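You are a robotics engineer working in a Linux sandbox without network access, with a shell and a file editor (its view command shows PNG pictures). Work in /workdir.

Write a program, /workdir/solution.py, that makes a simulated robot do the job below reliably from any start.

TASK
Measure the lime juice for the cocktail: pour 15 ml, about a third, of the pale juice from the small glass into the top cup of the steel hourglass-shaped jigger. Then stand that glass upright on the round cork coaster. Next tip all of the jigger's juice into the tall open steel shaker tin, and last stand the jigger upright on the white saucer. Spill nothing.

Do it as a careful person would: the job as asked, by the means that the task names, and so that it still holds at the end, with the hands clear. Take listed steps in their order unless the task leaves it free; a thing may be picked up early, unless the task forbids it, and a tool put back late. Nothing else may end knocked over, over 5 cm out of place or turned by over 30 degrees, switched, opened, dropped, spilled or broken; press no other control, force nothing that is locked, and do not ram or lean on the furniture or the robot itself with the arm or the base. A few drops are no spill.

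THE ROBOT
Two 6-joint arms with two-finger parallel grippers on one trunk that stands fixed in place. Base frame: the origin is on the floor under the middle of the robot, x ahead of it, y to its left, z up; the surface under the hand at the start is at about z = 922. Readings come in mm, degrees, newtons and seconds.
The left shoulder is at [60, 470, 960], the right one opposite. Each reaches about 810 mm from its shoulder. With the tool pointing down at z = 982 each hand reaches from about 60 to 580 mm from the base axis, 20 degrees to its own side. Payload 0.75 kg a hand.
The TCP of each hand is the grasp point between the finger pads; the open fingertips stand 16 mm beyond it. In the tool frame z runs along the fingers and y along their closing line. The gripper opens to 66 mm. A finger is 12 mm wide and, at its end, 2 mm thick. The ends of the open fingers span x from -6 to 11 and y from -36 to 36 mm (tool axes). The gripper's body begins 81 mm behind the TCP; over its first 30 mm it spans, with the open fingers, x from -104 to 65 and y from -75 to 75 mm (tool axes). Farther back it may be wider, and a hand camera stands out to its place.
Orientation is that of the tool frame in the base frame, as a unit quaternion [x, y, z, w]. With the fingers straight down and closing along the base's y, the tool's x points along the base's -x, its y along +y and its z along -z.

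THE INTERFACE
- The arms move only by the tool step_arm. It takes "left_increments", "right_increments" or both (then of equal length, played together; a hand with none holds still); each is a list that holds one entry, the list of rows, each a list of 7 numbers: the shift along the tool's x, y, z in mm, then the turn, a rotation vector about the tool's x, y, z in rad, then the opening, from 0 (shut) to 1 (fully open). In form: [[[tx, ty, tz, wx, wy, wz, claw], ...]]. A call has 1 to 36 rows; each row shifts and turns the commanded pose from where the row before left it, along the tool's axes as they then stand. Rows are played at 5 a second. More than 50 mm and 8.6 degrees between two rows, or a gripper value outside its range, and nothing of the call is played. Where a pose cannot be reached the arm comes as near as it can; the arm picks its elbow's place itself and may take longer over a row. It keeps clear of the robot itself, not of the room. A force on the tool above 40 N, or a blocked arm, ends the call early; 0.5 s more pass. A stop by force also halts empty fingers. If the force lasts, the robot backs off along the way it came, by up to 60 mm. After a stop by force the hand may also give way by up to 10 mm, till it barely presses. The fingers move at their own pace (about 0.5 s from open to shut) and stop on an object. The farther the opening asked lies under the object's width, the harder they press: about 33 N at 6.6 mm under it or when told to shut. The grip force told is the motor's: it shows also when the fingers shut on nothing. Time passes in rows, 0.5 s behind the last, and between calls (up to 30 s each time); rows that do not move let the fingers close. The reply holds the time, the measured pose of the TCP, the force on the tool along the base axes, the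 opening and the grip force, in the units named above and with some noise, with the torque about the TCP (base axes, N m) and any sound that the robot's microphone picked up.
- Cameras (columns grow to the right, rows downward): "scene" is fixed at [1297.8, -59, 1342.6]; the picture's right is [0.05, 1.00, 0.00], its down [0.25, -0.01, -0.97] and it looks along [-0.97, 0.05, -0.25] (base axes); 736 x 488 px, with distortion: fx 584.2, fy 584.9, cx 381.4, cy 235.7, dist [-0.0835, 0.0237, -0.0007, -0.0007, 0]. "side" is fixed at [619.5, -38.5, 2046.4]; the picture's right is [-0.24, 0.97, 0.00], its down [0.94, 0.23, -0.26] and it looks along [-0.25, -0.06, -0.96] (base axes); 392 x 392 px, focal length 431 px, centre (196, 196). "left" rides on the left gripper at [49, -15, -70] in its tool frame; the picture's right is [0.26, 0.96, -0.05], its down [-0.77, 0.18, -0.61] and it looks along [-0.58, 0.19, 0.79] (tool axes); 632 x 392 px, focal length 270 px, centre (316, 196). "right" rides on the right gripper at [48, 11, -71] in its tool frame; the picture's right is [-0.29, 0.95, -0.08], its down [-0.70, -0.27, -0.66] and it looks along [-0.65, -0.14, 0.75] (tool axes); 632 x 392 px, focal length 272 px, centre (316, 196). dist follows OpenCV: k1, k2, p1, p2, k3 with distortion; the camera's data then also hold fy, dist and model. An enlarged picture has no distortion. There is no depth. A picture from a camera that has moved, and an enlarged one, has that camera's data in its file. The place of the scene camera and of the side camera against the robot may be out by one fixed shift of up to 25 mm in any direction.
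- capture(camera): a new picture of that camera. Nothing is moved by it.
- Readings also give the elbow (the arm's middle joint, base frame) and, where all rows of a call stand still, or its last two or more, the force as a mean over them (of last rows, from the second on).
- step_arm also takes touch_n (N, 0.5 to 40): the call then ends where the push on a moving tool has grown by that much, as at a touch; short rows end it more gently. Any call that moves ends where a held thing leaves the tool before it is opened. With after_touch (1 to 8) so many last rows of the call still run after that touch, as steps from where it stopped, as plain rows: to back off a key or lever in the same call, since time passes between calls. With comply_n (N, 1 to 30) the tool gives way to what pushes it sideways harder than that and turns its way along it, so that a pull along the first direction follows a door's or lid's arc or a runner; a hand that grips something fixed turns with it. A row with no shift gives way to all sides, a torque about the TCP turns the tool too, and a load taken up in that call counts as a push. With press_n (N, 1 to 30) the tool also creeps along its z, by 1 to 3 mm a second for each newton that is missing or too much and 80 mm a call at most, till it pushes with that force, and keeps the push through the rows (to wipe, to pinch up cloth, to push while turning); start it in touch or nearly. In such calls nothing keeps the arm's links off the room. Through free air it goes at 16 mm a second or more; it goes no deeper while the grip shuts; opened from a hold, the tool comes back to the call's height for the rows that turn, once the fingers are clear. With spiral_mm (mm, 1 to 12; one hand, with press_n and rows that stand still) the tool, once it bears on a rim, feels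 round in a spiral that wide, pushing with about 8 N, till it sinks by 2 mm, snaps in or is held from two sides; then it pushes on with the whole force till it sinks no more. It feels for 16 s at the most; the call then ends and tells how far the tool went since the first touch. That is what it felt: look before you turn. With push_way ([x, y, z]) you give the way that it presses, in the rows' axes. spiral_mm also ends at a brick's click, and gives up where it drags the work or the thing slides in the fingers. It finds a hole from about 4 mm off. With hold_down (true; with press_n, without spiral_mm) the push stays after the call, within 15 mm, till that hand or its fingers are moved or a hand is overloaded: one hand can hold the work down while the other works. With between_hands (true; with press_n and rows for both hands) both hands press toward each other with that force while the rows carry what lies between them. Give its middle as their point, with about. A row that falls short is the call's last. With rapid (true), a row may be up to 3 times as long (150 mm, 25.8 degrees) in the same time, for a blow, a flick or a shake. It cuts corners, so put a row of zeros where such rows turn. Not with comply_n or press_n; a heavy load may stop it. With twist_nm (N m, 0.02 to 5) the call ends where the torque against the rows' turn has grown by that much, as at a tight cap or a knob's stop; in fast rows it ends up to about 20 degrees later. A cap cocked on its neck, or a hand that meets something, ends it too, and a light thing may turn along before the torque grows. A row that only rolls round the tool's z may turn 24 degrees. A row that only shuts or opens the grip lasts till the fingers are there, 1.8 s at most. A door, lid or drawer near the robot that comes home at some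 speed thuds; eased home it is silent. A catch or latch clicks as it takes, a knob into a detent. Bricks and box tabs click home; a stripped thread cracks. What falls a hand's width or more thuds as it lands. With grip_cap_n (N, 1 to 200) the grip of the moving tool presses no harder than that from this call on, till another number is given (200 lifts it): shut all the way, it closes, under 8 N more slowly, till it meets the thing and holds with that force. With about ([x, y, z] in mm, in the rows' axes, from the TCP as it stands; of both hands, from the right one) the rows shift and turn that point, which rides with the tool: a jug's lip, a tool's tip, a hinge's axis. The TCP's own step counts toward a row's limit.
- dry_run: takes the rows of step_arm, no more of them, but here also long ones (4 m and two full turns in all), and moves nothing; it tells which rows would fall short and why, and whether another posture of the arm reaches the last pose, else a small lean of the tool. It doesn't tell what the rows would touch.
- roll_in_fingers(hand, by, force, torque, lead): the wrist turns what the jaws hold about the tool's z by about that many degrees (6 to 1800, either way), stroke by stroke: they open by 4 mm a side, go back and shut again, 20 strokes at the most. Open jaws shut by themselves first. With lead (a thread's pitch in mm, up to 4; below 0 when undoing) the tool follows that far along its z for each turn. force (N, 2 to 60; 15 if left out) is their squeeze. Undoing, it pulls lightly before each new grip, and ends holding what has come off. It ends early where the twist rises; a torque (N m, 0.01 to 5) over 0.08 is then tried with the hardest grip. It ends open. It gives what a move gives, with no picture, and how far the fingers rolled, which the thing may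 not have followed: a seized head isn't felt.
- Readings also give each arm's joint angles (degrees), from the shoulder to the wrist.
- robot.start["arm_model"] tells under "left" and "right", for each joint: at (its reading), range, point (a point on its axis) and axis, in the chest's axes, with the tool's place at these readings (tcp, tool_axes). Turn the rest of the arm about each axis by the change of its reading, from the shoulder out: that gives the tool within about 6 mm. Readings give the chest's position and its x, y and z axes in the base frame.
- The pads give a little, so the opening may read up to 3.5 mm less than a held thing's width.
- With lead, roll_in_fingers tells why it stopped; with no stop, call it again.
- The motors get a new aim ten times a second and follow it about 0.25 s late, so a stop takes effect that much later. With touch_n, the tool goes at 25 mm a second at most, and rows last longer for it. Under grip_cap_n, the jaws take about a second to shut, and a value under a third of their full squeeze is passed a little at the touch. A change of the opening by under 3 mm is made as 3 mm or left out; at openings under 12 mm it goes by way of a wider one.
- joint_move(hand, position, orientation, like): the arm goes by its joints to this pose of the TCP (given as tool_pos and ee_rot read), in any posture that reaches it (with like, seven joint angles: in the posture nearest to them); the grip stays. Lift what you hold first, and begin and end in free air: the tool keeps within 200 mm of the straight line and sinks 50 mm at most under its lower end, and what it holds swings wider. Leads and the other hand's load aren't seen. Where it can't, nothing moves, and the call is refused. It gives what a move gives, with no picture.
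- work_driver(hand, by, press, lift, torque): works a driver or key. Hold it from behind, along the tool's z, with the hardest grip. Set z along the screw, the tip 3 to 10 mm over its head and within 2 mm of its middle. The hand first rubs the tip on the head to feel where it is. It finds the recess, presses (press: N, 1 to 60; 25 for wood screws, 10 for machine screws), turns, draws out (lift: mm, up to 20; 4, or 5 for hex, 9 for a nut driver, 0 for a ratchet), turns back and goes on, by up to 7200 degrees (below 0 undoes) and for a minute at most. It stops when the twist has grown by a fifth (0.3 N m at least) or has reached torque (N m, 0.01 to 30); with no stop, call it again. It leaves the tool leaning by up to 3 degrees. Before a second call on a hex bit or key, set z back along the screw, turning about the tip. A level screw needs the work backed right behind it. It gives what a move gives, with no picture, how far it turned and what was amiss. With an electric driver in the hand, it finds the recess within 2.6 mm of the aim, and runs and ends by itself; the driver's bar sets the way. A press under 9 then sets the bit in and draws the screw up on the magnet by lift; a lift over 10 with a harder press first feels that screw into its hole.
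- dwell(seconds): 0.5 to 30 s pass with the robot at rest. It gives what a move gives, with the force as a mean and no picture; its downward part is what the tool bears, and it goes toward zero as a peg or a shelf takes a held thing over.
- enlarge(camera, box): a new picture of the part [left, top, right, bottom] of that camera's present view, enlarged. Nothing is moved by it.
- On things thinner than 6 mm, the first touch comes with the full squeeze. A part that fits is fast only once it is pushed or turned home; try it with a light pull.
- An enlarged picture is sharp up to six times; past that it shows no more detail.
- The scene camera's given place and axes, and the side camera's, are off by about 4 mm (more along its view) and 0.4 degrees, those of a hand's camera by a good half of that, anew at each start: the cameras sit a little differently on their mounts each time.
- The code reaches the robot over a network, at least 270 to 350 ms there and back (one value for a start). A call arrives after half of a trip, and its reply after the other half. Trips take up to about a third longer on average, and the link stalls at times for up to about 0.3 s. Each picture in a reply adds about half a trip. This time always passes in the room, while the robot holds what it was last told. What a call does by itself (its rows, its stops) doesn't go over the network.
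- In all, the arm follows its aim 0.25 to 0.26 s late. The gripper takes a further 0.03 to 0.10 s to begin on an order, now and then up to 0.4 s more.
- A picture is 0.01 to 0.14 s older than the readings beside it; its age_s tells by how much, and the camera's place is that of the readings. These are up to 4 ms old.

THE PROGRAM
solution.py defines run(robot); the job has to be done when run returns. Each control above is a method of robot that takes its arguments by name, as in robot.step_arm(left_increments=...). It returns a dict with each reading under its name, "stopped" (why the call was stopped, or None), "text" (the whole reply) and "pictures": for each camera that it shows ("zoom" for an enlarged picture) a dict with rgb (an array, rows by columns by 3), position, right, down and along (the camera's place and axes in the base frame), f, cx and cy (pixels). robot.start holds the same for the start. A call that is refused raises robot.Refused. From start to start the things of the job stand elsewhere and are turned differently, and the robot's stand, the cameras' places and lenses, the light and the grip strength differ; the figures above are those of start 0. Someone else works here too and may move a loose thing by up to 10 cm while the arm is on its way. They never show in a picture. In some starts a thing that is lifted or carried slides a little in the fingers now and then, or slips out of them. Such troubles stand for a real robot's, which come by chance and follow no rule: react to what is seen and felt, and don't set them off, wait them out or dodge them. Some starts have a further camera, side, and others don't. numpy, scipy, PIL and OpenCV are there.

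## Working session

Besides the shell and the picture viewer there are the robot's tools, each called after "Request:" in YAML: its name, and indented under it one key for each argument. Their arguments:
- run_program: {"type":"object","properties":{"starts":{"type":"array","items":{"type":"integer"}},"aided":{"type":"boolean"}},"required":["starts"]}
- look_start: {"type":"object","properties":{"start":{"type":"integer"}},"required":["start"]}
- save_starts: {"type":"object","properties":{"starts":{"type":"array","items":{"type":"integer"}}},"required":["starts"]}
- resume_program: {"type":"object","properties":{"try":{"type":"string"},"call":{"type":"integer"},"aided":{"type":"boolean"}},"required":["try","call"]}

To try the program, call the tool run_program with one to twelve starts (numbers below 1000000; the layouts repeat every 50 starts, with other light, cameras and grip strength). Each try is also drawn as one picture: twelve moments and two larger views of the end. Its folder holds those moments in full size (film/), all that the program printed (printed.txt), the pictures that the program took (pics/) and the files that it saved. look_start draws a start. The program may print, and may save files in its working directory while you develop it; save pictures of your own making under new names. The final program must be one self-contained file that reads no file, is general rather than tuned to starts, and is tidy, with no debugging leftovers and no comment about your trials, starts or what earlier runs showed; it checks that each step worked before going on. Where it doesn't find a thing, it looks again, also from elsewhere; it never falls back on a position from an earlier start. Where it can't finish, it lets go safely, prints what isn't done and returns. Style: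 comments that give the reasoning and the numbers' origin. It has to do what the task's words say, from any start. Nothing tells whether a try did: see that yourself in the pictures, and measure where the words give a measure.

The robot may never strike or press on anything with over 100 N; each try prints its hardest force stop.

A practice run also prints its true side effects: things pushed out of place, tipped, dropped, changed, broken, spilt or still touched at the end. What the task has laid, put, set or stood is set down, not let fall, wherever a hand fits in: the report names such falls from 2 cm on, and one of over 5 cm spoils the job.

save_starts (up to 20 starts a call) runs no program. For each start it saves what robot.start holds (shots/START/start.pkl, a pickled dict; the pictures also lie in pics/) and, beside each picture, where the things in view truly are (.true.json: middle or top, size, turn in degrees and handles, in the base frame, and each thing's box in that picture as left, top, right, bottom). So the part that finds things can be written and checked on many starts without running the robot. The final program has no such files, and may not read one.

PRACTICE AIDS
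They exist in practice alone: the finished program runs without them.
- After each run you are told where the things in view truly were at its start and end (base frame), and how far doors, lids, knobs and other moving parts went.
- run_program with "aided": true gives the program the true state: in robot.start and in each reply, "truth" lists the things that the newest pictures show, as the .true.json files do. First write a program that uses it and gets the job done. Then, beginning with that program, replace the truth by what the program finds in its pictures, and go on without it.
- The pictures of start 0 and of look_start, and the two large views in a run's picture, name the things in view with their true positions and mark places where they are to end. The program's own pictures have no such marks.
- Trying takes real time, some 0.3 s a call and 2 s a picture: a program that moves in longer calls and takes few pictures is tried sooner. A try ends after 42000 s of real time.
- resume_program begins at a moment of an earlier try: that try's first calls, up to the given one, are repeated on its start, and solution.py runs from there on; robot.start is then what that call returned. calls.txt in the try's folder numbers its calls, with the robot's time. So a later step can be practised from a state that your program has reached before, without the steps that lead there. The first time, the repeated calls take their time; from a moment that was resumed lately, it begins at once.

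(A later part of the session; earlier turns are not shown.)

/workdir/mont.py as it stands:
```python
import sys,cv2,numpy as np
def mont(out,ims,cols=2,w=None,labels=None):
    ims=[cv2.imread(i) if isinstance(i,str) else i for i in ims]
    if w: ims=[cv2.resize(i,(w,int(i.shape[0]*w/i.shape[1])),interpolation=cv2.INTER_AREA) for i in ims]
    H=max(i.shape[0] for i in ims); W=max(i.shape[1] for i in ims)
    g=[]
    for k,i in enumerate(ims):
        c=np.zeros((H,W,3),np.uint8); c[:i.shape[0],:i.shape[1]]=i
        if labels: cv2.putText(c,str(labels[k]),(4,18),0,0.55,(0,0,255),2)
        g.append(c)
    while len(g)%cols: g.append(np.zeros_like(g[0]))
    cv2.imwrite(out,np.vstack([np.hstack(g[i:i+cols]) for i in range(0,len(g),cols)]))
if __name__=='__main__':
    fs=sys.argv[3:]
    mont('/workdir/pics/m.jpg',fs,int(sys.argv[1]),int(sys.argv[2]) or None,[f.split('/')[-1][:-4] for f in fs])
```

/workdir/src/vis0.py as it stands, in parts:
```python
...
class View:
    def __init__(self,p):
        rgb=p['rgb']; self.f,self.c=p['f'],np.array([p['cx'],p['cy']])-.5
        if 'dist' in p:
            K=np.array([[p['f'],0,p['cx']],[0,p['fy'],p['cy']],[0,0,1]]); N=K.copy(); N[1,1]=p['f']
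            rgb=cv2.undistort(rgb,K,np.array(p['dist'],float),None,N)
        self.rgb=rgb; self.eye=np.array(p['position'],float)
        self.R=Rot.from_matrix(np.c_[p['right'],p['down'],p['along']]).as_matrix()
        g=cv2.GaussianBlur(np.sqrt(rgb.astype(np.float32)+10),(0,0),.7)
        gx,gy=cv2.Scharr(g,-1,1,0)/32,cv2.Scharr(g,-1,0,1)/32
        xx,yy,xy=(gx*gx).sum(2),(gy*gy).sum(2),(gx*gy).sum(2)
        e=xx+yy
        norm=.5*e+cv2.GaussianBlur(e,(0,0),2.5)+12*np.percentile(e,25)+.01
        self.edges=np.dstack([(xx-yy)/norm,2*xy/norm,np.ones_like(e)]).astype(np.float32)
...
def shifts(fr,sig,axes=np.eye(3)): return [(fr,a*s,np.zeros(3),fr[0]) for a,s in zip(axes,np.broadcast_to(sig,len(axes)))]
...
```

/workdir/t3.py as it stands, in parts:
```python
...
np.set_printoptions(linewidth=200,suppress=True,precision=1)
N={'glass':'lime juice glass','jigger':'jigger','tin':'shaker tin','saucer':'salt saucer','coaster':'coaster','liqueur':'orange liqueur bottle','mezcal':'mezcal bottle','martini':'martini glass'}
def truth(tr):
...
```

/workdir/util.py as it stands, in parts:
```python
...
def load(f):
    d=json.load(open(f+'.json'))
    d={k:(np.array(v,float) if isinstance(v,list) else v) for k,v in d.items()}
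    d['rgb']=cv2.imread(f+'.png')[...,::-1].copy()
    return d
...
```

View /workdir/pics/m.jpg

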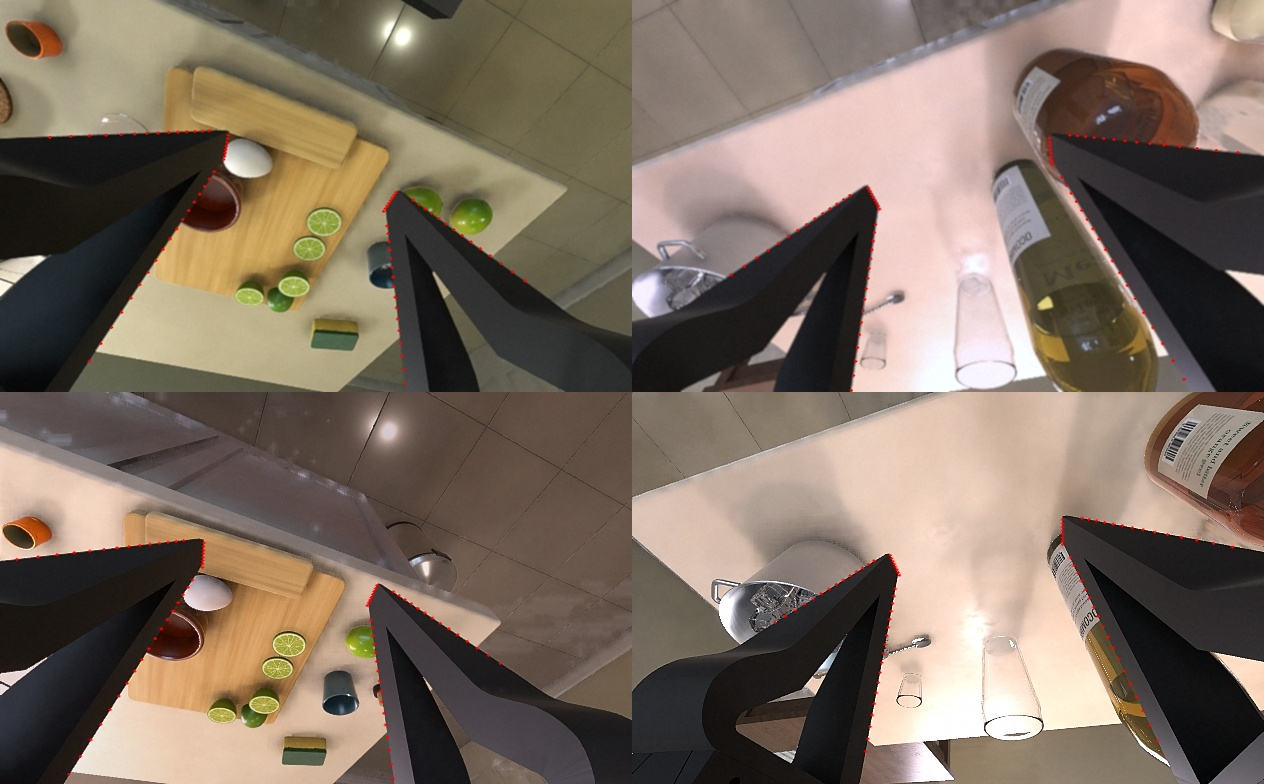

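```bash
cd /workdir; mkdir -p parts; cat > parts/00_head.py <<'E'
"""Measure 15 ml of lime juice in the jigger and tip it into the shaker tin.

All things on the counter are turned shapes, so they are found by laying their outlines on the
edges in the pictures. The same fit corrects the cameras' places and the arms' joint readings.
One hand takes a vessel from the side and tips it about its lip while the other hand's camera
watches; the juice is dosed in small steps by the level that is seen in the jigger.

Lengths are in mm, volumes in ml and angles in degrees, but rotation vectors are in rad.
"""
import cv2
import numpy as np
from scipy.ndimage import distance_transform_edt
from scipy.optimize import least_squares
from scipy.sparse.csgraph import dijkstra
from scipy.spatial.transform import Rotation

E
cat > parts/10_geometry.py <<'E'

# ---------------------------------------------------------------------------------------------
# Geometry
# ---------------------------------------------------------------------------------------------

AXES = X, Y, Z = np.eye(3)
ORIGIN = np.zeros(3)


def length(v):
    return np.linalg.norm(v, axis=-1)


def unit(v):
    return v / np.maximum(length(v), 1e-9)[..., None]


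def turned(rotation_vector):
    v = np.asarray(rotation_vector, float)
    return Rotation.from_rotvec(v.reshape(-1, 3)).as_matrix().reshape(v.shape + (3,))


def about(axis, degrees):
    return turned(np.radians(degrees)[..., None] * axis)


def rotation_vector(matrix):
    return Rotation.from_matrix(matrix).as_rotvec()


def grid(*axes):
    return np.stack(np.meshgrid(*axes, indexing="ij"), -1).reshape(-1, len(axes)).astype(float)


def circle(z, radius, count):
    """Points and tangents of a level circle round the z axis."""
    a = np.arange(count) * 2 * np.pi / count
    return (np.c_[radius * np.cos(a), radius * np.sin(a), np.full(count, z)],
            np.c_[-np.sin(a), np.cos(a), np.zeros(count)])


class Frame:
    """A place p with axes R. Both may have leading dimensions, to hold many frames at once."""

    def __init__(self, p=ORIGIN, R=AXES):
        self.p, self.R = np.array(p, float), np.array(R, float)

    def __call__(self, points):
        return self.p + (self.R @ np.asarray(points, float)[..., None])[..., 0]

    def __matmul__(self, other):
        return Frame(self(other.p), self.R @ other.R)

    def local(self, points):
        return (points - self.p) @ self.R

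    def inverse(self):
        return Frame(-self.p @ self.R, self.R.T)

    def move(self, shift, turn, centre):
        self.p = centre + turned(turn) @ (self.p - centre) + shift
        self.R = turned(turn) @ self.R


class Shape:
    """A turned shape.

    wall: (height, radius) of its outer side. rings: (height, radius, weight) of the circles that
    show as edges; inner: the same for those that its own wall doesn't hide.
    """
    ROOM = 100  # distances from the shape are tabled this far out

    def __init__(self, wall, rings, inner=(), clear=False, keep_out=None):
        self.z, self.r = np.array(wall, float).T
        self.rings, self.inner, self.clear = list(rings), list(inner), clear
        self.height, self.radius = self.z[-1], self.r.max()
        z, r = np.array(keep_out or wall, float).T
        rows = np.interp(np.arange(z[-1] + self.ROOM), z, r, right=-1)
        solid = np.arange(r.max() + self.ROOM) <= rows[:, None]
        self.distances = distance_transform_edt(~solid) - distance_transform_edt(solid)

    def distance(self, radius, z):
        rows, columns = self.distances.shape
        return self.distances[np.clip(z, 0, rows - 1).astype(int),
                              np.clip(radius, 0, columns - 1).astype(int)]

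    def hides(self, points, eye, margin=-0.3):
        """Which of the points the shape hides from the eye."""
        ray = unit(eye - points)
        middle = ((Z * self.height / 2 - points) * ray).sum(1)
        steps = middle[:, None] + np.linspace(-1, 1, 41) * np.hypot(self.height / 2, self.radius)
        under_rim = (self.height - 0.5 - points[:, 2]) / np.maximum(ray[:, 2], 1e-3)
        steps = np.maximum(np.c_[steps, under_rim], 3)
        x, y, z = np.moveaxis(points[:, None] + steps[..., None] * ray[:, None], -1, 0)
        inside = np.hypot(x, y) < np.interp(z, self.z, self.r + margin, -1, -1)
        return (inside & (steps < length(eye - points)[:, None])).any(1)

    def outline(self, eye, step, more_rings=()):
        """Points, tangents and weights along the edges that are seen from the eye."""
        def ring(z, radius, weight):
            count = max(12, int(2 * np.pi * radius / step))
            return *circle(z, radius, count), np.full(count, weight)

        parts = [ring(*r) for r in self.rings]
        z = np.arange(step / 2, self.height - 0.1, step)
        r = np.interp(z, self.z, self.r)
        slope = (np.interp(z + 0.1, self.z, self.r) - r) / 0.1
        # The wall turns out of sight where the angle from the eye's side has this cosine.
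        cosine = (r + slope * (eye[2] - z)) / (length(eye[:2]) + 1e-6)
        z, r, slope, cosine = np.array([z, r, slope, cosine])[:, abs(cosine) < 0.97]
        for side in (1, -1):
            a = np.arctan2(eye[1], eye[0]) + side * np.arccos(cosine)
            out = np.c_[np.cos(a), np.sin(a), 0 * a]
            parts.append((out * r[:, None] + Z * z[:, None], out * slope[:, None] + Z, 1 + 0 * z))
        points, tangents, weights = map(np.concatenate, zip(*parts))
        seen = ~self.hides(points, eye)
        parts = [(points[seen], tangents[seen], weights[seen])]
        parts += [ring(*r) for r in self.inner + list(more_rings)]
        return map(np.concatenate, zip(*parts))


# The shapes were measured in enlarged pictures. Each thing's size is fitted anew in the survey.
MEZCAL = [(0, 39), (4, 40), (200, 40), (225, 34), (250, 17), (265, 15), (350, 15)]
SHAPES = {
    "glass": Shape([(0, 22), (7, 24), (28, 29.4), (36, 29.5), (72, 28.4)],
                   [(71.8, 27.7, 1.5), (0.3, 22.1, 1)], clear=True),
    "jigger": Shape([(0, 22.9), (73, 8), (77, 8.3), (121, 22)],
                    [(120.6, 21.8, 1.5), (0.1, 22.9, 1)]),
    "tin": Shape([(0, 31), (4, 32.3), (20, 33.4), (138, 42.6), (166, 43)],
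                 [(165.6, 43, 1.5), (150.5, 45.2, 0.7), (0.1, 31, 0.7)]),
    "saucer": Shape([(0, 35), (18.5, 75)], [(18.5, 75, 1)], [(6, 31, 0.6), (5.7, 34, 0.6)]),
    "coaster": Shape([(0, 48.5), (6, 48.5)], [(6, 48.3, 1), (0, 48.5, 0.5)]),
    "shaker lid": Shape([(0, 46.5), (33, 45.7), (42, 42), (55, 28.5), (95, 29)],
                        [(95, 29, 1.5), (55.8, 28.5, 0.7), (37, 44.1, 0.7), (0, 46.5, 1)]),
    "martini glass": Shape([(0, 36), (3, 36), (10, 7), (85, 7), (165, 55)],
                           [(165, 54.5, 1.5)], [(2, 36, 0.7)], clear=True,
                           keep_out=[(0, 37), (8, 37), (15, 16), (90, 16), (165, 56)]),
    "liqueur bottle": Shape([(0, 44), (6, 46.5), (120, 49), (145, 44), (165, 30), (180, 14.5),
                             (218, 13)], [(218, 13, 1), (1, 45, 1)]),
    # Its pourer, 65 mm tall, may point any way.
    "mezcal bottle": Shape(MEZCAL, [(350, 15, 1), (1, 39.5, 1)],
                           keep_out=MEZCAL + [(380, 17), (416, 25)]),
    "bottle cap": Shape([(0, 15.7), (24, 15.7)], [(24, 15.2, 1.5), (0, 15.7, 1)]),
}
ON_COUNTER = list(SHAPES) + ["martini glass"]  # there are two of those
OF_THE_JOB = ("glass", "jigger", "tin", "saucer", "coaster")
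# (height, radius) of the inner walls of the glass and of the jigger's top cup
HOLLOWS = {"glass": np.array([(5, 21.7), (28, 27.5), (36, 27.7), (72, 26.9)]).T,
           "jigger": np.array([(77, 7.3), (121, 21.2)]).T}


class Thing(Frame):
    """A thing of a known kind; its origin is the middle of its foot."""

    def __init__(self, kind, p, R=AXES):
        super().__init__(p, R)
        self.kind, self.shape, self.size = kind, SHAPES[kind], 1.0
        # The juice's edge shows through the glass. 45 ml (15 ml are a third) stand this high.
        self.level = 29.0 if kind == "glass" else None

    def axis_point(self, share):
        return self(Z * share * self.size * self.shape.height)

    def outline(self, eye, step):
        juice = []
        if self.level and self.R[2, 2] > 0.995:
            juice = [(self.level, np.interp(self.level, *HOLLOWS[self.kind]), 1)]
        points, tangents, weights = self.shape.outline(self.local(eye) / self.size, step, juice)
        return self(points * self.size), tangents @ self.R.T, weights

    def hides(self, points, eye, margin=-0.3):
        ray, to_middle = unit(eye - points), self.axis_point(0.5) - points
        bound = np.hypot(self.shape.height / 2, self.shape.radius) + abs(margin)
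        hidden = length(np.cross(ray, to_middle)) < bound
        if hidden.any():
            hidden[hidden] = self.shape.hides(self.local(points[hidden]) / self.size,
                                              self.local(eye) / self.size, margin)
        return hidden

    def distance(self, points):
        """How far the points are from the thing as it stands upright."""
        x, y, z = np.moveaxis(points - self.p, -1, 0) / self.size
        return self.size * self.shape.distance(np.hypot(x, y), z)


class OpenFingers(Frame):
    """The edges of the open fingers that a hand camera sees against the room, in tool axes."""
    EDGES = np.array([[(8.1, 36.5, 15.3), (17.3, 55.1, -28.8)],
                      [(7.9, 33.2, 16.9), (-4.1, 33.2, 16.7)],
                      [(-2.7, 33.4, 14.5), (-25.7, 39.8, -49.3)]])

    def outline(self, eye, step):
        start, end = np.vstack([self.EDGES, self.EDGES * (1, -1, 1)]).swapaxes(0, 1)
        points = np.vstack([start + share * (end - start) for share in np.linspace(0.1, 0.9, 12)])
        return points, np.tile(unit(end - start), (12, 1)), np.ones(len(points))

E
cat > parts/20_vision.py <<'E'

# ---------------------------------------------------------------------------------------------
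# Matching outlines to pictures
# ---------------------------------------------------------------------------------------------

def stated_camera(picture):
    axes = np.c_[picture["right"], picture["down"], picture["along"]]
    return Frame(picture["position"], Rotation.from_matrix(axes).as_matrix())


def edge_field(rgb):
    """The edges' directions as doubled angles, so that the sense of a contrast doesn't matter.

    Strength is taken against the neighbourhood and the grain: a faint glass rim then counts as
    much as a black bottle's side, in any light. The third layer tells what is not masked.
    """
    soft = cv2.GaussianBlur(np.sqrt(rgb.astype(np.float32) + 10), (0, 0), 0.7)
    gx, gy = cv2.Scharr(soft, -1, 1, 0) / 32, cv2.Scharr(soft, -1, 0, 1) / 32
    xx, yy, xy = (gx * gx).sum(2), (gy * gy).sum(2), (gx * gy).sum(2)
    energy = xx + yy
    grain = 12 * np.percentile(energy[rgb.any(2)], 25) + 0.01
    scale = energy / 2 + cv2.GaussianBlur(energy, (0, 0), 2.5) + grain
    return np.dstack([(xx - yy) / scale, 2 * xy / scale, np.ones_like(xx)]).astype(np.float32)


class View:
    """A picture without distortion, and the frame of its camera (right, down, along)."""

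    def __init__(self, picture, camera):
        self.rgb, self.f, self.camera = picture["rgb"], picture["f"], camera
        self.centre = np.array([picture["cx"], picture["cy"]]) - 0.5
        self.size = np.array(self.rgb.shape[1::-1])
        self.edges = {0: edge_field(self.rgb)}

    def project(self, points):
        d = self.camera.local(points)
        return self.centre + self.f * d[..., :2] / np.maximum(d[..., 2:], 1)

    def mask(self, hulls=(), balls=()):
        """Blank out convex bodies, each given by its corners, and balls (x, y, z, radius)."""
        hidden = np.zeros(self.rgb.shape[:2], np.uint8)
        for corners in hulls:
            cv2.fillConvexPoly(hidden, cv2.convexHull(self.project(corners).astype(np.int32)), 1)
        for ball in balls:
            depth = self.camera.local(ball[:3])[2]
            if depth > 2 * ball[3]:
                middle = tuple(int(v) for v in self.project(ball[:3]))
                cv2.circle(hidden, middle, int(ball[3] * self.f / depth), 1, -1)
        self.edges = {0: self.edges[0] * (hidden == 0)[..., None]}

    @staticmethod
    def read(image, pixels):
        pixels = pixels.astype(np.float32)
        return cv2.remap(image, pixels[..., 0], pixels[..., 1], cv2.INTER_LINEAR)

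    def agreement(self, pixels, normals, blur=0):
        """For rows of pixels: about 1 on an edge across the normal, and 1 where not masked."""
        if blur not in self.edges:
            self.edges[blur] = cv2.GaussianBlur(self.edges[0], (0, 0), blur)
        cosine, sine, shown = np.moveaxis(self.read(self.edges[blur], pixels), -1, 0)
        u, v = normals.T
        return cosine * (u * u - v * v) + sine * (2 * u * v), shown

    def normals(self, points, tangents):
        along = self.project(points + tangents / 2) - self.project(points - tangents / 2)
        return unit(along)[:, ::-1] * (1, -1)

    def trace(self, thing, others=(), step=None):
        """Points of the thing's outline that the others leave in sight, normals and weights."""
        eye = self.camera.p
        step = step or max(2.5, 5 * length(thing.p - eye) / self.f)
        points, tangents, weights = thing.outline(eye, step)
        seen = self.camera.local(points)[:, 2] > 10
        for other in others:
            if other is not thing and not other.shape.clear:
                seen &= ~other.hides(points, eye)
        points, tangents = points[seen], tangents[seen]
        foreshortening = length(np.cross(tangents, unit(points - eye)))
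        return points, self.normals(points, tangents), weights[seen] * foreshortening

    def match(self, thing, others=(), shifts=ORIGIN[None], blur=0.8, step=5.0):
        """For each shift of the thing: mm of its outline that lie on edges, and mm in sight."""
        points, normals, weights = self.trace(thing, others, step)
        if not len(points):
            return np.zeros((2, len(shifts)))
        pixels = self.project(points + shifts[:, None])
        return np.array(self.agreement(pixels, normals, blur)) @ weights * step


def evidence(views, thing, others=(), shifts=ORIGIN[None], blur=0.8):
    """Above 0 where the pictures speak for the thing: clutter alone matches up to a fifth."""
    matched, in_sight = sum(view.match(thing, others, shifts, blur) for view in views)
    return matched - 0.2 * in_sight


def matched_share(views, thing, others=()):
    """The share of the outline in sight that lies on edges; None if under 60 mm are in sight."""
    matched, in_sight = sum(view.match(thing, others) for view in views)[:, 0]
    return matched / in_sight if in_sight > 60 else None


class Freedom:
    """One unknown of a fit. It shifts, turns or grows some frames; 1 is its expected size."""

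    def __init__(self, frames, shift=ORIGIN, turn=ORIGIN, grow=0.0, centre=None):
        self.frames, self.shift, self.turn, self.grow = frames, shift, turn, grow
        self.pivot = ORIGIN if centre is None else frames[0].local(centre)

    def motion(self, points):
        arm = points - self.frames[0](self.pivot)
        return self.shift + np.cross(self.turn, arm) + self.grow * arm

    def apply(self, amount):
        centre = self.frames[0](self.pivot)
        for frame in self.frames:
            frame.move(amount * self.shift, amount * self.turn, centre)
            if self.grow:
                frame.size *= 1 + amount * self.grow


def shifts_of(frames, mm, axes=AXES):
    return [Freedom(frames, shift=mm * axis) for axis in axes]


def turns_of(frames, degrees, centre=None, axes=AXES):
    return [Freedom(frames, turn=np.radians(degrees) * axis, centre=centre) for axis in axes]


def fit(views, things, freedoms, others=(), reaches=(6, 4, 2.5, 1.5, 1.2)):
    """Use the freedoms to draw the things' outlines on to the edges near them.

    Each round looks along the outlines' normals over a shorter reach (in pixels, or in half mm
    where that is more) and weighs every edge that it meets, so stray ones do little harm.
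    """
    used = np.zeros(len(freedoms))
    steps = np.linspace(-3, 3, 49)
    for reach in reaches:
        rows = []
        for view in views:
            for thing in things:
                points, normals, weights = view.trace(thing, others)
                if len(points) < 5:
                    continue
                pixels = view.project(points)
                span = reach * max(1, view.f / 2 / length(points.mean(0) - view.camera.p))
                slopes = np.zeros((len(points), len(freedoms)))
                for k, freedom in enumerate(freedoms):
                    sense = (thing in freedom.frames) - (view.camera in freedom.frames)
                    if sense:
                        moved = view.project(points + 0.01 * sense * freedom.motion(points))
                        slopes[:, k] = ((moved - pixels) * normals).sum(1) / (0.01 * span)
                found, _ = view.agreement(pixels + span * steps[:, None, None] * normals, normals)
                rows.append((slopes, np.maximum(found.T, 0) ** 3, weights))
        if not rows:
            return
        slopes, edges, weights = map(np.concatenate, zip(*rows))
        change = np.zeros(len(freedoms))
        for width in np.geomspace(1, 0.5, 10):
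            pull = edges * np.exp(-0.5 * ((steps - (slopes @ change)[:, None]) / width) ** 2)
            aim, strength = pull @ steps / (pull.sum(1) + 1e-9), pull.max(1)
            weight = 0.5 * weights * strength / (strength + 0.15) / width ** 2
            change = np.linalg.solve(slopes.T @ (slopes * weight[:, None]) + np.eye(len(change)),
                                     slopes.T @ (weight * aim) - used)
        used += change
        for freedom, amount in zip(freedoms, change):
            freedom.apply(amount)


def swing_camera(view, things, degrees, centre):
    """Turn a camera about a centre, by up to so many degrees, to where it best sees the things."""
    points, normals, weights = map(np.concatenate,
                                   zip(*(view.trace(thing, things, 12) for thing in things)))
    pixels = view.project(points)
    near = (abs(pixels - view.size / 2) < 0.6 * view.size).all(1)
    if not near.any():
        return
    points, normals, weights, pixels = points[near], normals[near], weights[near], pixels[near]
    slopes = np.array([(view.project(points - 0.001 * np.cross(axis, points - centre)) - pixels)
                       / 0.001 for axis in view.camera.R.T], np.float32)
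    angles = np.radians(np.linspace(-degrees, degrees, 29))
    turns = grid(angles, angles, angles[::2]).astype(np.float32)
    blur = round(max(2.0, 0.7 * view.f * (angles[1] - angles[0])), 1)
    found, _ = view.agreement(pixels.astype(np.float32) + np.tensordot(turns, slopes, 1),
                              normals.astype(np.float32), blur)
    view.camera.move(ORIGIN, view.camera.R @ turns[np.argmax(found @ weights)], centre)

E
cat > parts/25_survey.py <<'E'

# ---------------------------------------------------------------------------------------------
# Finding the things
# ---------------------------------------------------------------------------------------------

COUNTER_Z = 922.0  # as told; the survey finds the true height
# The part of the counter that an arm can get at or brush against, in squares of 60 mm.
PATCHES = grid(np.arange(270, 830, 60), np.arange(-630, 631, 60))
IN_PATCH = grid(np.arange(-30, 30, 3), np.arange(-30, 30, 3), [0])


def evidence_map(views, kind, z, patches=PATCHES, others=()):
    """Places all over the patches, and the evidence for a thing of that kind at each."""
    things = [Thing(kind, (x, y, z)) for x, y in patches]
    return (np.concatenate([thing.p + IN_PATCH for thing in things]),
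            np.concatenate([evidence(views, thing, others, IN_PATCH, 1.2) for thing in things]))


def overlaps(kind, places, thing):
    """Where a thing of that kind would stand in the given thing, by more than 5 mm."""
    a, b = SHAPES[kind], thing.shape
    z = np.linspace(0, min(a.height, b.height), 12)
    least = (np.interp(z, a.z, a.r) + np.interp(z, b.z, b.r)).max()
    return length(places - thing.p) < least - 5


def find_things(views, z):
    """The likeliest layout: the surest things are placed first and keep the others out."""
    maps = {kind: evidence_map(views, kind, z) for kind in SHAPES}
    things, missing = [], list(ON_COUNTER)
    while missing:
        kind = max(missing, key=lambda k: maps[k][1].max())
        places, found = maps[kind]
        if found.max() < 10:
            break
        missing.remove(kind)
        things.append(Thing(kind, places[found.argmax()]))
        for other, (places, found) in maps.items():
            found[overlaps(other, places, things[-1])] = -np.inf
    return things


class Doubt:
    """How far a camera's stated place may be out, and the point that it swings about."""

    def __init__(self, mm, degrees, swing, pivot=ORIGIN):
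        self.mm, self.degrees, self.swing, self.pivot = mm, degrees, swing, pivot

    def freedoms(self, camera):
        return shifts_of([camera], self.mm) + turns_of([camera], self.degrees, camera(self.pivot))

    def align(self, view, things):
        """Bring the view's camera into line with things whose places are taken as known."""
        stated = Frame(view.camera.p, view.camera.R)
        swing_camera(view, things, self.swing, view.camera(self.pivot))
        if self.degrees < 1:
            # A camera that is well aimed but out of place: make a shift of the swing.
            middle = np.mean([thing.p for thing in things], 0)
            shift = middle - stated(view.camera.local(middle))
            view.camera.p, view.camera.R = stated.p + shift, stated.R
        fit([view], things, self.freedoms(view.camera), things)

E
cat > dev.py <<'E'
"development helpers"
import glob,pickle,json,os,sys,time
os.environ.setdefault('OMP_NUM_THREADS','1')
for _f in sorted(glob.glob('/workdir/parts/*.py')): exec(compile(open(_f).read(),_f,'exec'))
from mont import mont
cv2.setNumThreads(1)
np.set_printoptions(linewidth=220,suppress=True,precision=1)
NAMES={'glass':'lime juice glass','jigger':'jigger','tin':'shaker tin','saucer':'salt saucer','coaster':'coaster','liqueur bottle':'orange liqueur bottle','mezcal bottle':'mezcal bottle','martini glass':'martini glass','bottle cap':'bottle cap'}
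def truth(s):
    f=f'/workdir/shots/{s%50}/pics/000_scene.true.json'
    if not os.path.exists(f): return []
    tr=json.load(open(f))['things']; z0=tr[0]['foot_top_z'][0]; out=[]
    for k,n in NAMES.items():
        for t in [t for t in tr if t['name']==n][:1+(k=='martini glass')]: out.append(Thing(k,[*t.get('centre',t.get('top'))[:2],z0]))
    return out
def undist(p):
    if 'dist' not in p: return p
    K=np.array([[p['f'],0,p['cx']],[0,p['fy'],p['cy']],[0,0,1]]); N=K.copy(); N[1,1]=p['f']
    return dict(p,rgb=cv2.undistort(p['rgb'],K,np.array(p['dist'],float),None,N))
def draw(v,things,s=1):
    im=cv2.resize((v.rgb[...,::-1]*(.5+.5*v.edges[0][...,2:])+[60,0,0]*(1-v.edges[0][...,2:])).astype(np.uint8),None,fx=s,fy=s,interpolation=cv2.INTER_CUBIC)
    for th in things:
        for u in v.project(v.trace(th,things)[0]):
            if abs(u).max()<5000: cv2.circle(im,tuple((((u+.5)*s-.5)*16).round().astype(int)),12,(0,0,255),-1,cv2.LINE_AA,4)
    return im
E
cat > t7.py <<'E'
# full layouts for offline planning: align both cameras on the truth, then find the rest
from dev import *
out={}
for s in range(int(sys.argv[1]),int(sys.argv[2])):
    T=truth(s)
    if not T: continue
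    t=time.time()
    st=pickle.load(open(f'shots/{s}/start.pkl','rb')); vs=[]
    for c in ('side','scene'):
        p=undist(st['pictures'][c]); v=View(p,stated_camera(p)); Doubt(15,.4,2.5).align(v,T); vs.append(v)
    F=find_things(vs,T[0].p[2])
    fit(vs,F,sum([shifts_of([f],5,AXES[:2]) for f in F],[]),F)
    print(s,' '.join(f"{f.kind[:3]}:{evidence(vs,f,F)[0]:.0f}/{matched_share(vs,f,F) or 0:.2f}"+('' if not [t for t in T if t.kind==f.kind] or f.kind=='martini glass' or min(length(t.p-f.p) for t in T if t.kind==f.kind)<6 else '!!') for f in F),f'{time.time()-t:.0f}s',flush=True)
    pickle.dump([(f.kind,f.p) for f in F],open(f'shots/{s}/found.pkl','wb'))
E
python3 t7.py 0 21 > o1 & python3 t7.py 21 40 > o2; wait; cat o1 o2
```

```text
1 sau:605/0.67 mez:463/0.59 tin:436/0.53 mar:318/0.42 mar:323/0.42 coa:232/0.54 sha:211/0.36 gla:176/0.38 liq:136/0.40 bot:83/0.41 jig:95/0.33 10s
2 sau:651/0.71 mez:493/0.59 tin:444/0.54 mar:359/0.45 liq:246/0.53 sha:243/0.39 coa:242/0.61 bot:147/0.58 jig:186/0.46 gla:180/0.45 mar:107/0.33 10s
3 sau:576/0.66 tin:495/0.58 mez:515/0.63 gla:270/0.49 coa:317/0.68 mar:322/0.50 mar:315/0.44 sha:245/0.39 jig:232/0.53 bot:165/0.62 liq:155/0.45 10s
4 sau:601/0.67 mez:494/0.60 tin:422/0.52 mar:376/0.47 coa:295/0.67 mar:267/0.38 gla:215/0.43 sha:189/0.35 bot:83/0.41!! liq:116/0.41 jig:82/0.31 10s
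5 mez:442/0.62 tin:482/0.55 sau:391/0.53 liq:321/0.61 mar:281/0.39 coa:288/0.69 gla:242/0.49 sha:250/0.40 jig:207/0.50 mar:134/0.29 bot:64/0.36 10s
7 sau:576/0.64 tin:496/0.56 mez:435/0.62 mar:383/0.46 coa:267/0.59 gla:233/0.46 bot:185/0.67 mar:160/0.38 sha:159/0.32 jig:206/0.49 liq:156/0.47 10s
9 sau:451/0.65 mez:343/0.53 tin:369/0.49 coa:287/0.63 mar:291/0.42 gla:247/0.47 liq:196/0.49 mar:158/0.39 bot:118/0.50 jig:99/0.34 sha:92/0.27 10s
10 mez:600/0.62 sau:522/0.63 tin:512/0.57 coa:249/0.58 mar:240/0.36 liq:257/0.54 mar:170/0.32 bot:137/0.55 gla:186/0.43 jig:103/0.34 sha:41/0.23 10s
11 sau:569/0.64 tin:566/0.63 mez:378/0.59 coa:328/0.69 mar:299/0.41 gla:244/0.46 mar:224/0.40 sha:192/0.35 bot:183/0.67 jig:212/0.50 liq:187/0.53 10s
12 sau:664/0.73 mez:514/0.66 tin:470/0.55 mar:338/0.49 mar:325/0.44 gla:268/0.49 sha:176/0.34 coa:196/0.49 liq:259/0.56 jig:195/0.47 bot:90/0.44 10s
13 tin:651/0.69 mez:532/0.66 sau:476/0.57 mar:421/0.49 coa:398/0.78 mar:344/0.44 sha:370/0.48 jig:238/0.53 gla:183/0.40 liq:182/0.47 bot:93/0.43 10s
14 tin:614/0.65 sau:619/0.68 mez:540/0.65 mar:301/0.41 mar:301/0.41 gla:258/0.52 coa:220/0.52 sha:211/0.37 bot:185/0.67 jig:190/0.47 liq:61/0.79!! 10s
15 sau:551/0.65 tin:540/0.61 mez:373/0.57 gla:313/0.53 mar:258/0.37 coa:235/0.55 mar:259/0.38 bot:158/0.60 sha:157/0.32 jig:158/0.47 liq:11/0.25!! 10s
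16 tin:584/0.65 sau:556/0.63 mar:361/0.45 mez:299/0.59 coa:294/0.64 mar:246/0.44 sha:237/0.39 jig:235/0.54 gla:212/0.45 bot:163/0.61 liq:145/0.50 10s
18 sau:628/0.72 tin:553/0.60 mez:427/0.58 mar:295/0.44 sha:291/0.42 liq:306/0.54 coa:299/0.63 mar:228/0.54 gla:198/0.40 bot:163/0.61 jig:141/0.38 9s
19 tin:514/0.59 sau:494/0.61 coa:328/0.67 mez:333/0.60 liq:276/0.54 gla:272/0.49 sha:235/0.38 jig:235/0.54 mar:158/0.31 bot:90/0.42 mar:21/0.00 9s
20 sau:555/0.65 mez:497/0.58 tin:517/0.60 liq:346/0.60 mar:331/0.43 gla:247/0.49 mar:266/0.40 coa:249/0.63 sha:206/0.36 jig:165/0.44 bot:144/0.64 10s
21 sau:558/0.64 tin:454/0.55 mez:344/0.59 mar:348/0.47 mar:331/0.42 coa:228/0.53 gla:219/0.43 sha:196/0.35 bot:189/0.67 liq:26/0.38!! jig:144/0.40 10s
22 sau:665/0.71 tin:459/0.55 gla:307/0.53 mar:353/0.46 mez:306/0.70 mar:289/0.51 coa:212/0.51 sha:168/0.33 liq:200/0.49 jig:140/0.40 bot:106/0.46 10s
23 mez:585/0.70 sau:533/0.62 tin:504/0.56 coa:355/0.72 mar:289/0.40 gla:246/0.48 mar:274/0.39 sha:219/0.37 jig:180/0.44 liq:186/0.47 bot:63/0.36 10s
24 sau:559/0.65 tin:474/0.56 mez:362/0.56 liq:388/0.62 mar:315/0.42 coa:299/0.66 mar:287/0.40 gla:217/0.42 sha:231/0.39 jig:193/0.47 bot:111/0.54 10s
25 mez:483/0.67 sau:446/0.59 tin:442/0.53 mar:303/0.42 gla:296/0.52 mar:282/0.40 coa:223/0.54 liq:198/0.50 sha:185/0.35 bot:128/0.52 jig:146/0.42 10s
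26 sau:563/0.64 mar:488/0.53 tin:547/0.61 mez:380/0.63 coa:333/0.69 mar:350/0.44 sha:251/0.40 gla:255/0.47 bot:226/0.78 liq:214/0.53 jig:181/0.45 10s
27 sau:599/0.68 mez:523/0.66 tin:478/0.56 coa:258/0.61 mar:206/0.37 gla:187/0.40 mar:182/0.33 sha:147/0.31 liq:203/0.51 jig:108/0.35 bot:65/0.37 10s
28 sau:564/0.66 tin:530/0.60 mez:364/0.54 mar:332/0.45 coa:207/0.54 gla:240/0.53 mar:215/0.38 jig:179/0.45 bot:140/0.56 sha:134/0.31 liq:91/0.43 10s
29 sau:617/0.68 tin:546/0.62 coa:358/0.73 mez:284/0.50 mar:259/0.40 mar:241/0.37 bot:179/0.65 sha:164/0.33 gla:160/0.44 liq:5/0.22 jig:55/0.70!! 10s
30 tin:512/0.59 mar:426/0.50 gla:329/0.55 mar:341/0.44 mez:360/0.68 sha:311/0.44 liq:305/0.57 coa:231/0.54 jig:232/0.53 sau:210/0.36 bot:106/0.47 10s
31 mez:592/0.65 sau:495/0.61 tin:489/0.55 coa:322/0.69 mar:300/0.46 jig:288/0.58 gla:246/0.46 liq:291/0.58 sha:212/0.37 mar:166/0.39 bot:115/0.53 10s
32 tin:558/0.61 mez:514/0.66 sau:423/0.59 coa:349/0.71 liq:319/0.59 gla:212/0.43 sha:203/0.36 jig:180/0.44 bot:43/0.31 10s
33 sau:531/0.62 mez:553/0.66 tin:415/0.52 mar:292/0.40 gla:260/0.53 coa:264/0.66 mar:239/0.36 liq:232/0.61 sha:204/0.36 bot:98/0.45 jig:101/0.34 9s
34 tin:562/0.64 mez:442/0.71 coa:412/0.80 liq:364/0.62 mar:328/0.43 gla:319/0.54 sha:284/0.43 bot:226/0.77 sau:364/0.62 mar:198/0.39 jig:115/0.36 9s
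35 sau:632/0.72 mez:548/0.64 tin:460/0.54 mar:276/0.40 gla:308/0.52 coa:265/0.68 mar:187/0.32 liq:185/0.48 bot:164/0.61 sha:120/0.29 jig:162/0.41 9s
36 sau:496/0.60 mez:544/0.64 tin:454/0.53 coa:319/0.68 mar:274/0.39 jig:259/0.54 gla:190/0.42 mar:210/0.35 sha:184/0.34 liq:195/0.49 bot:138/0.55 9s
37 tin:544/0.61 sau:564/0.64 gla:401/0.62 coa:350/0.71 mez:315/0.56 mar:313/0.42 mar:242/0.40 jig:243/0.55 sha:239/0.39 bot:158/0.60 liq:54/0.40 10s
38 mez:511/0.61 sau:546/0.63 tin:510/0.57 mar:350/0.47 coa:282/0.62 liq:267/0.54 sha:252/0.39 jig:273/0.57 mar:231/0.38 bot:187/0.69 gla:183/0.43 9s
```

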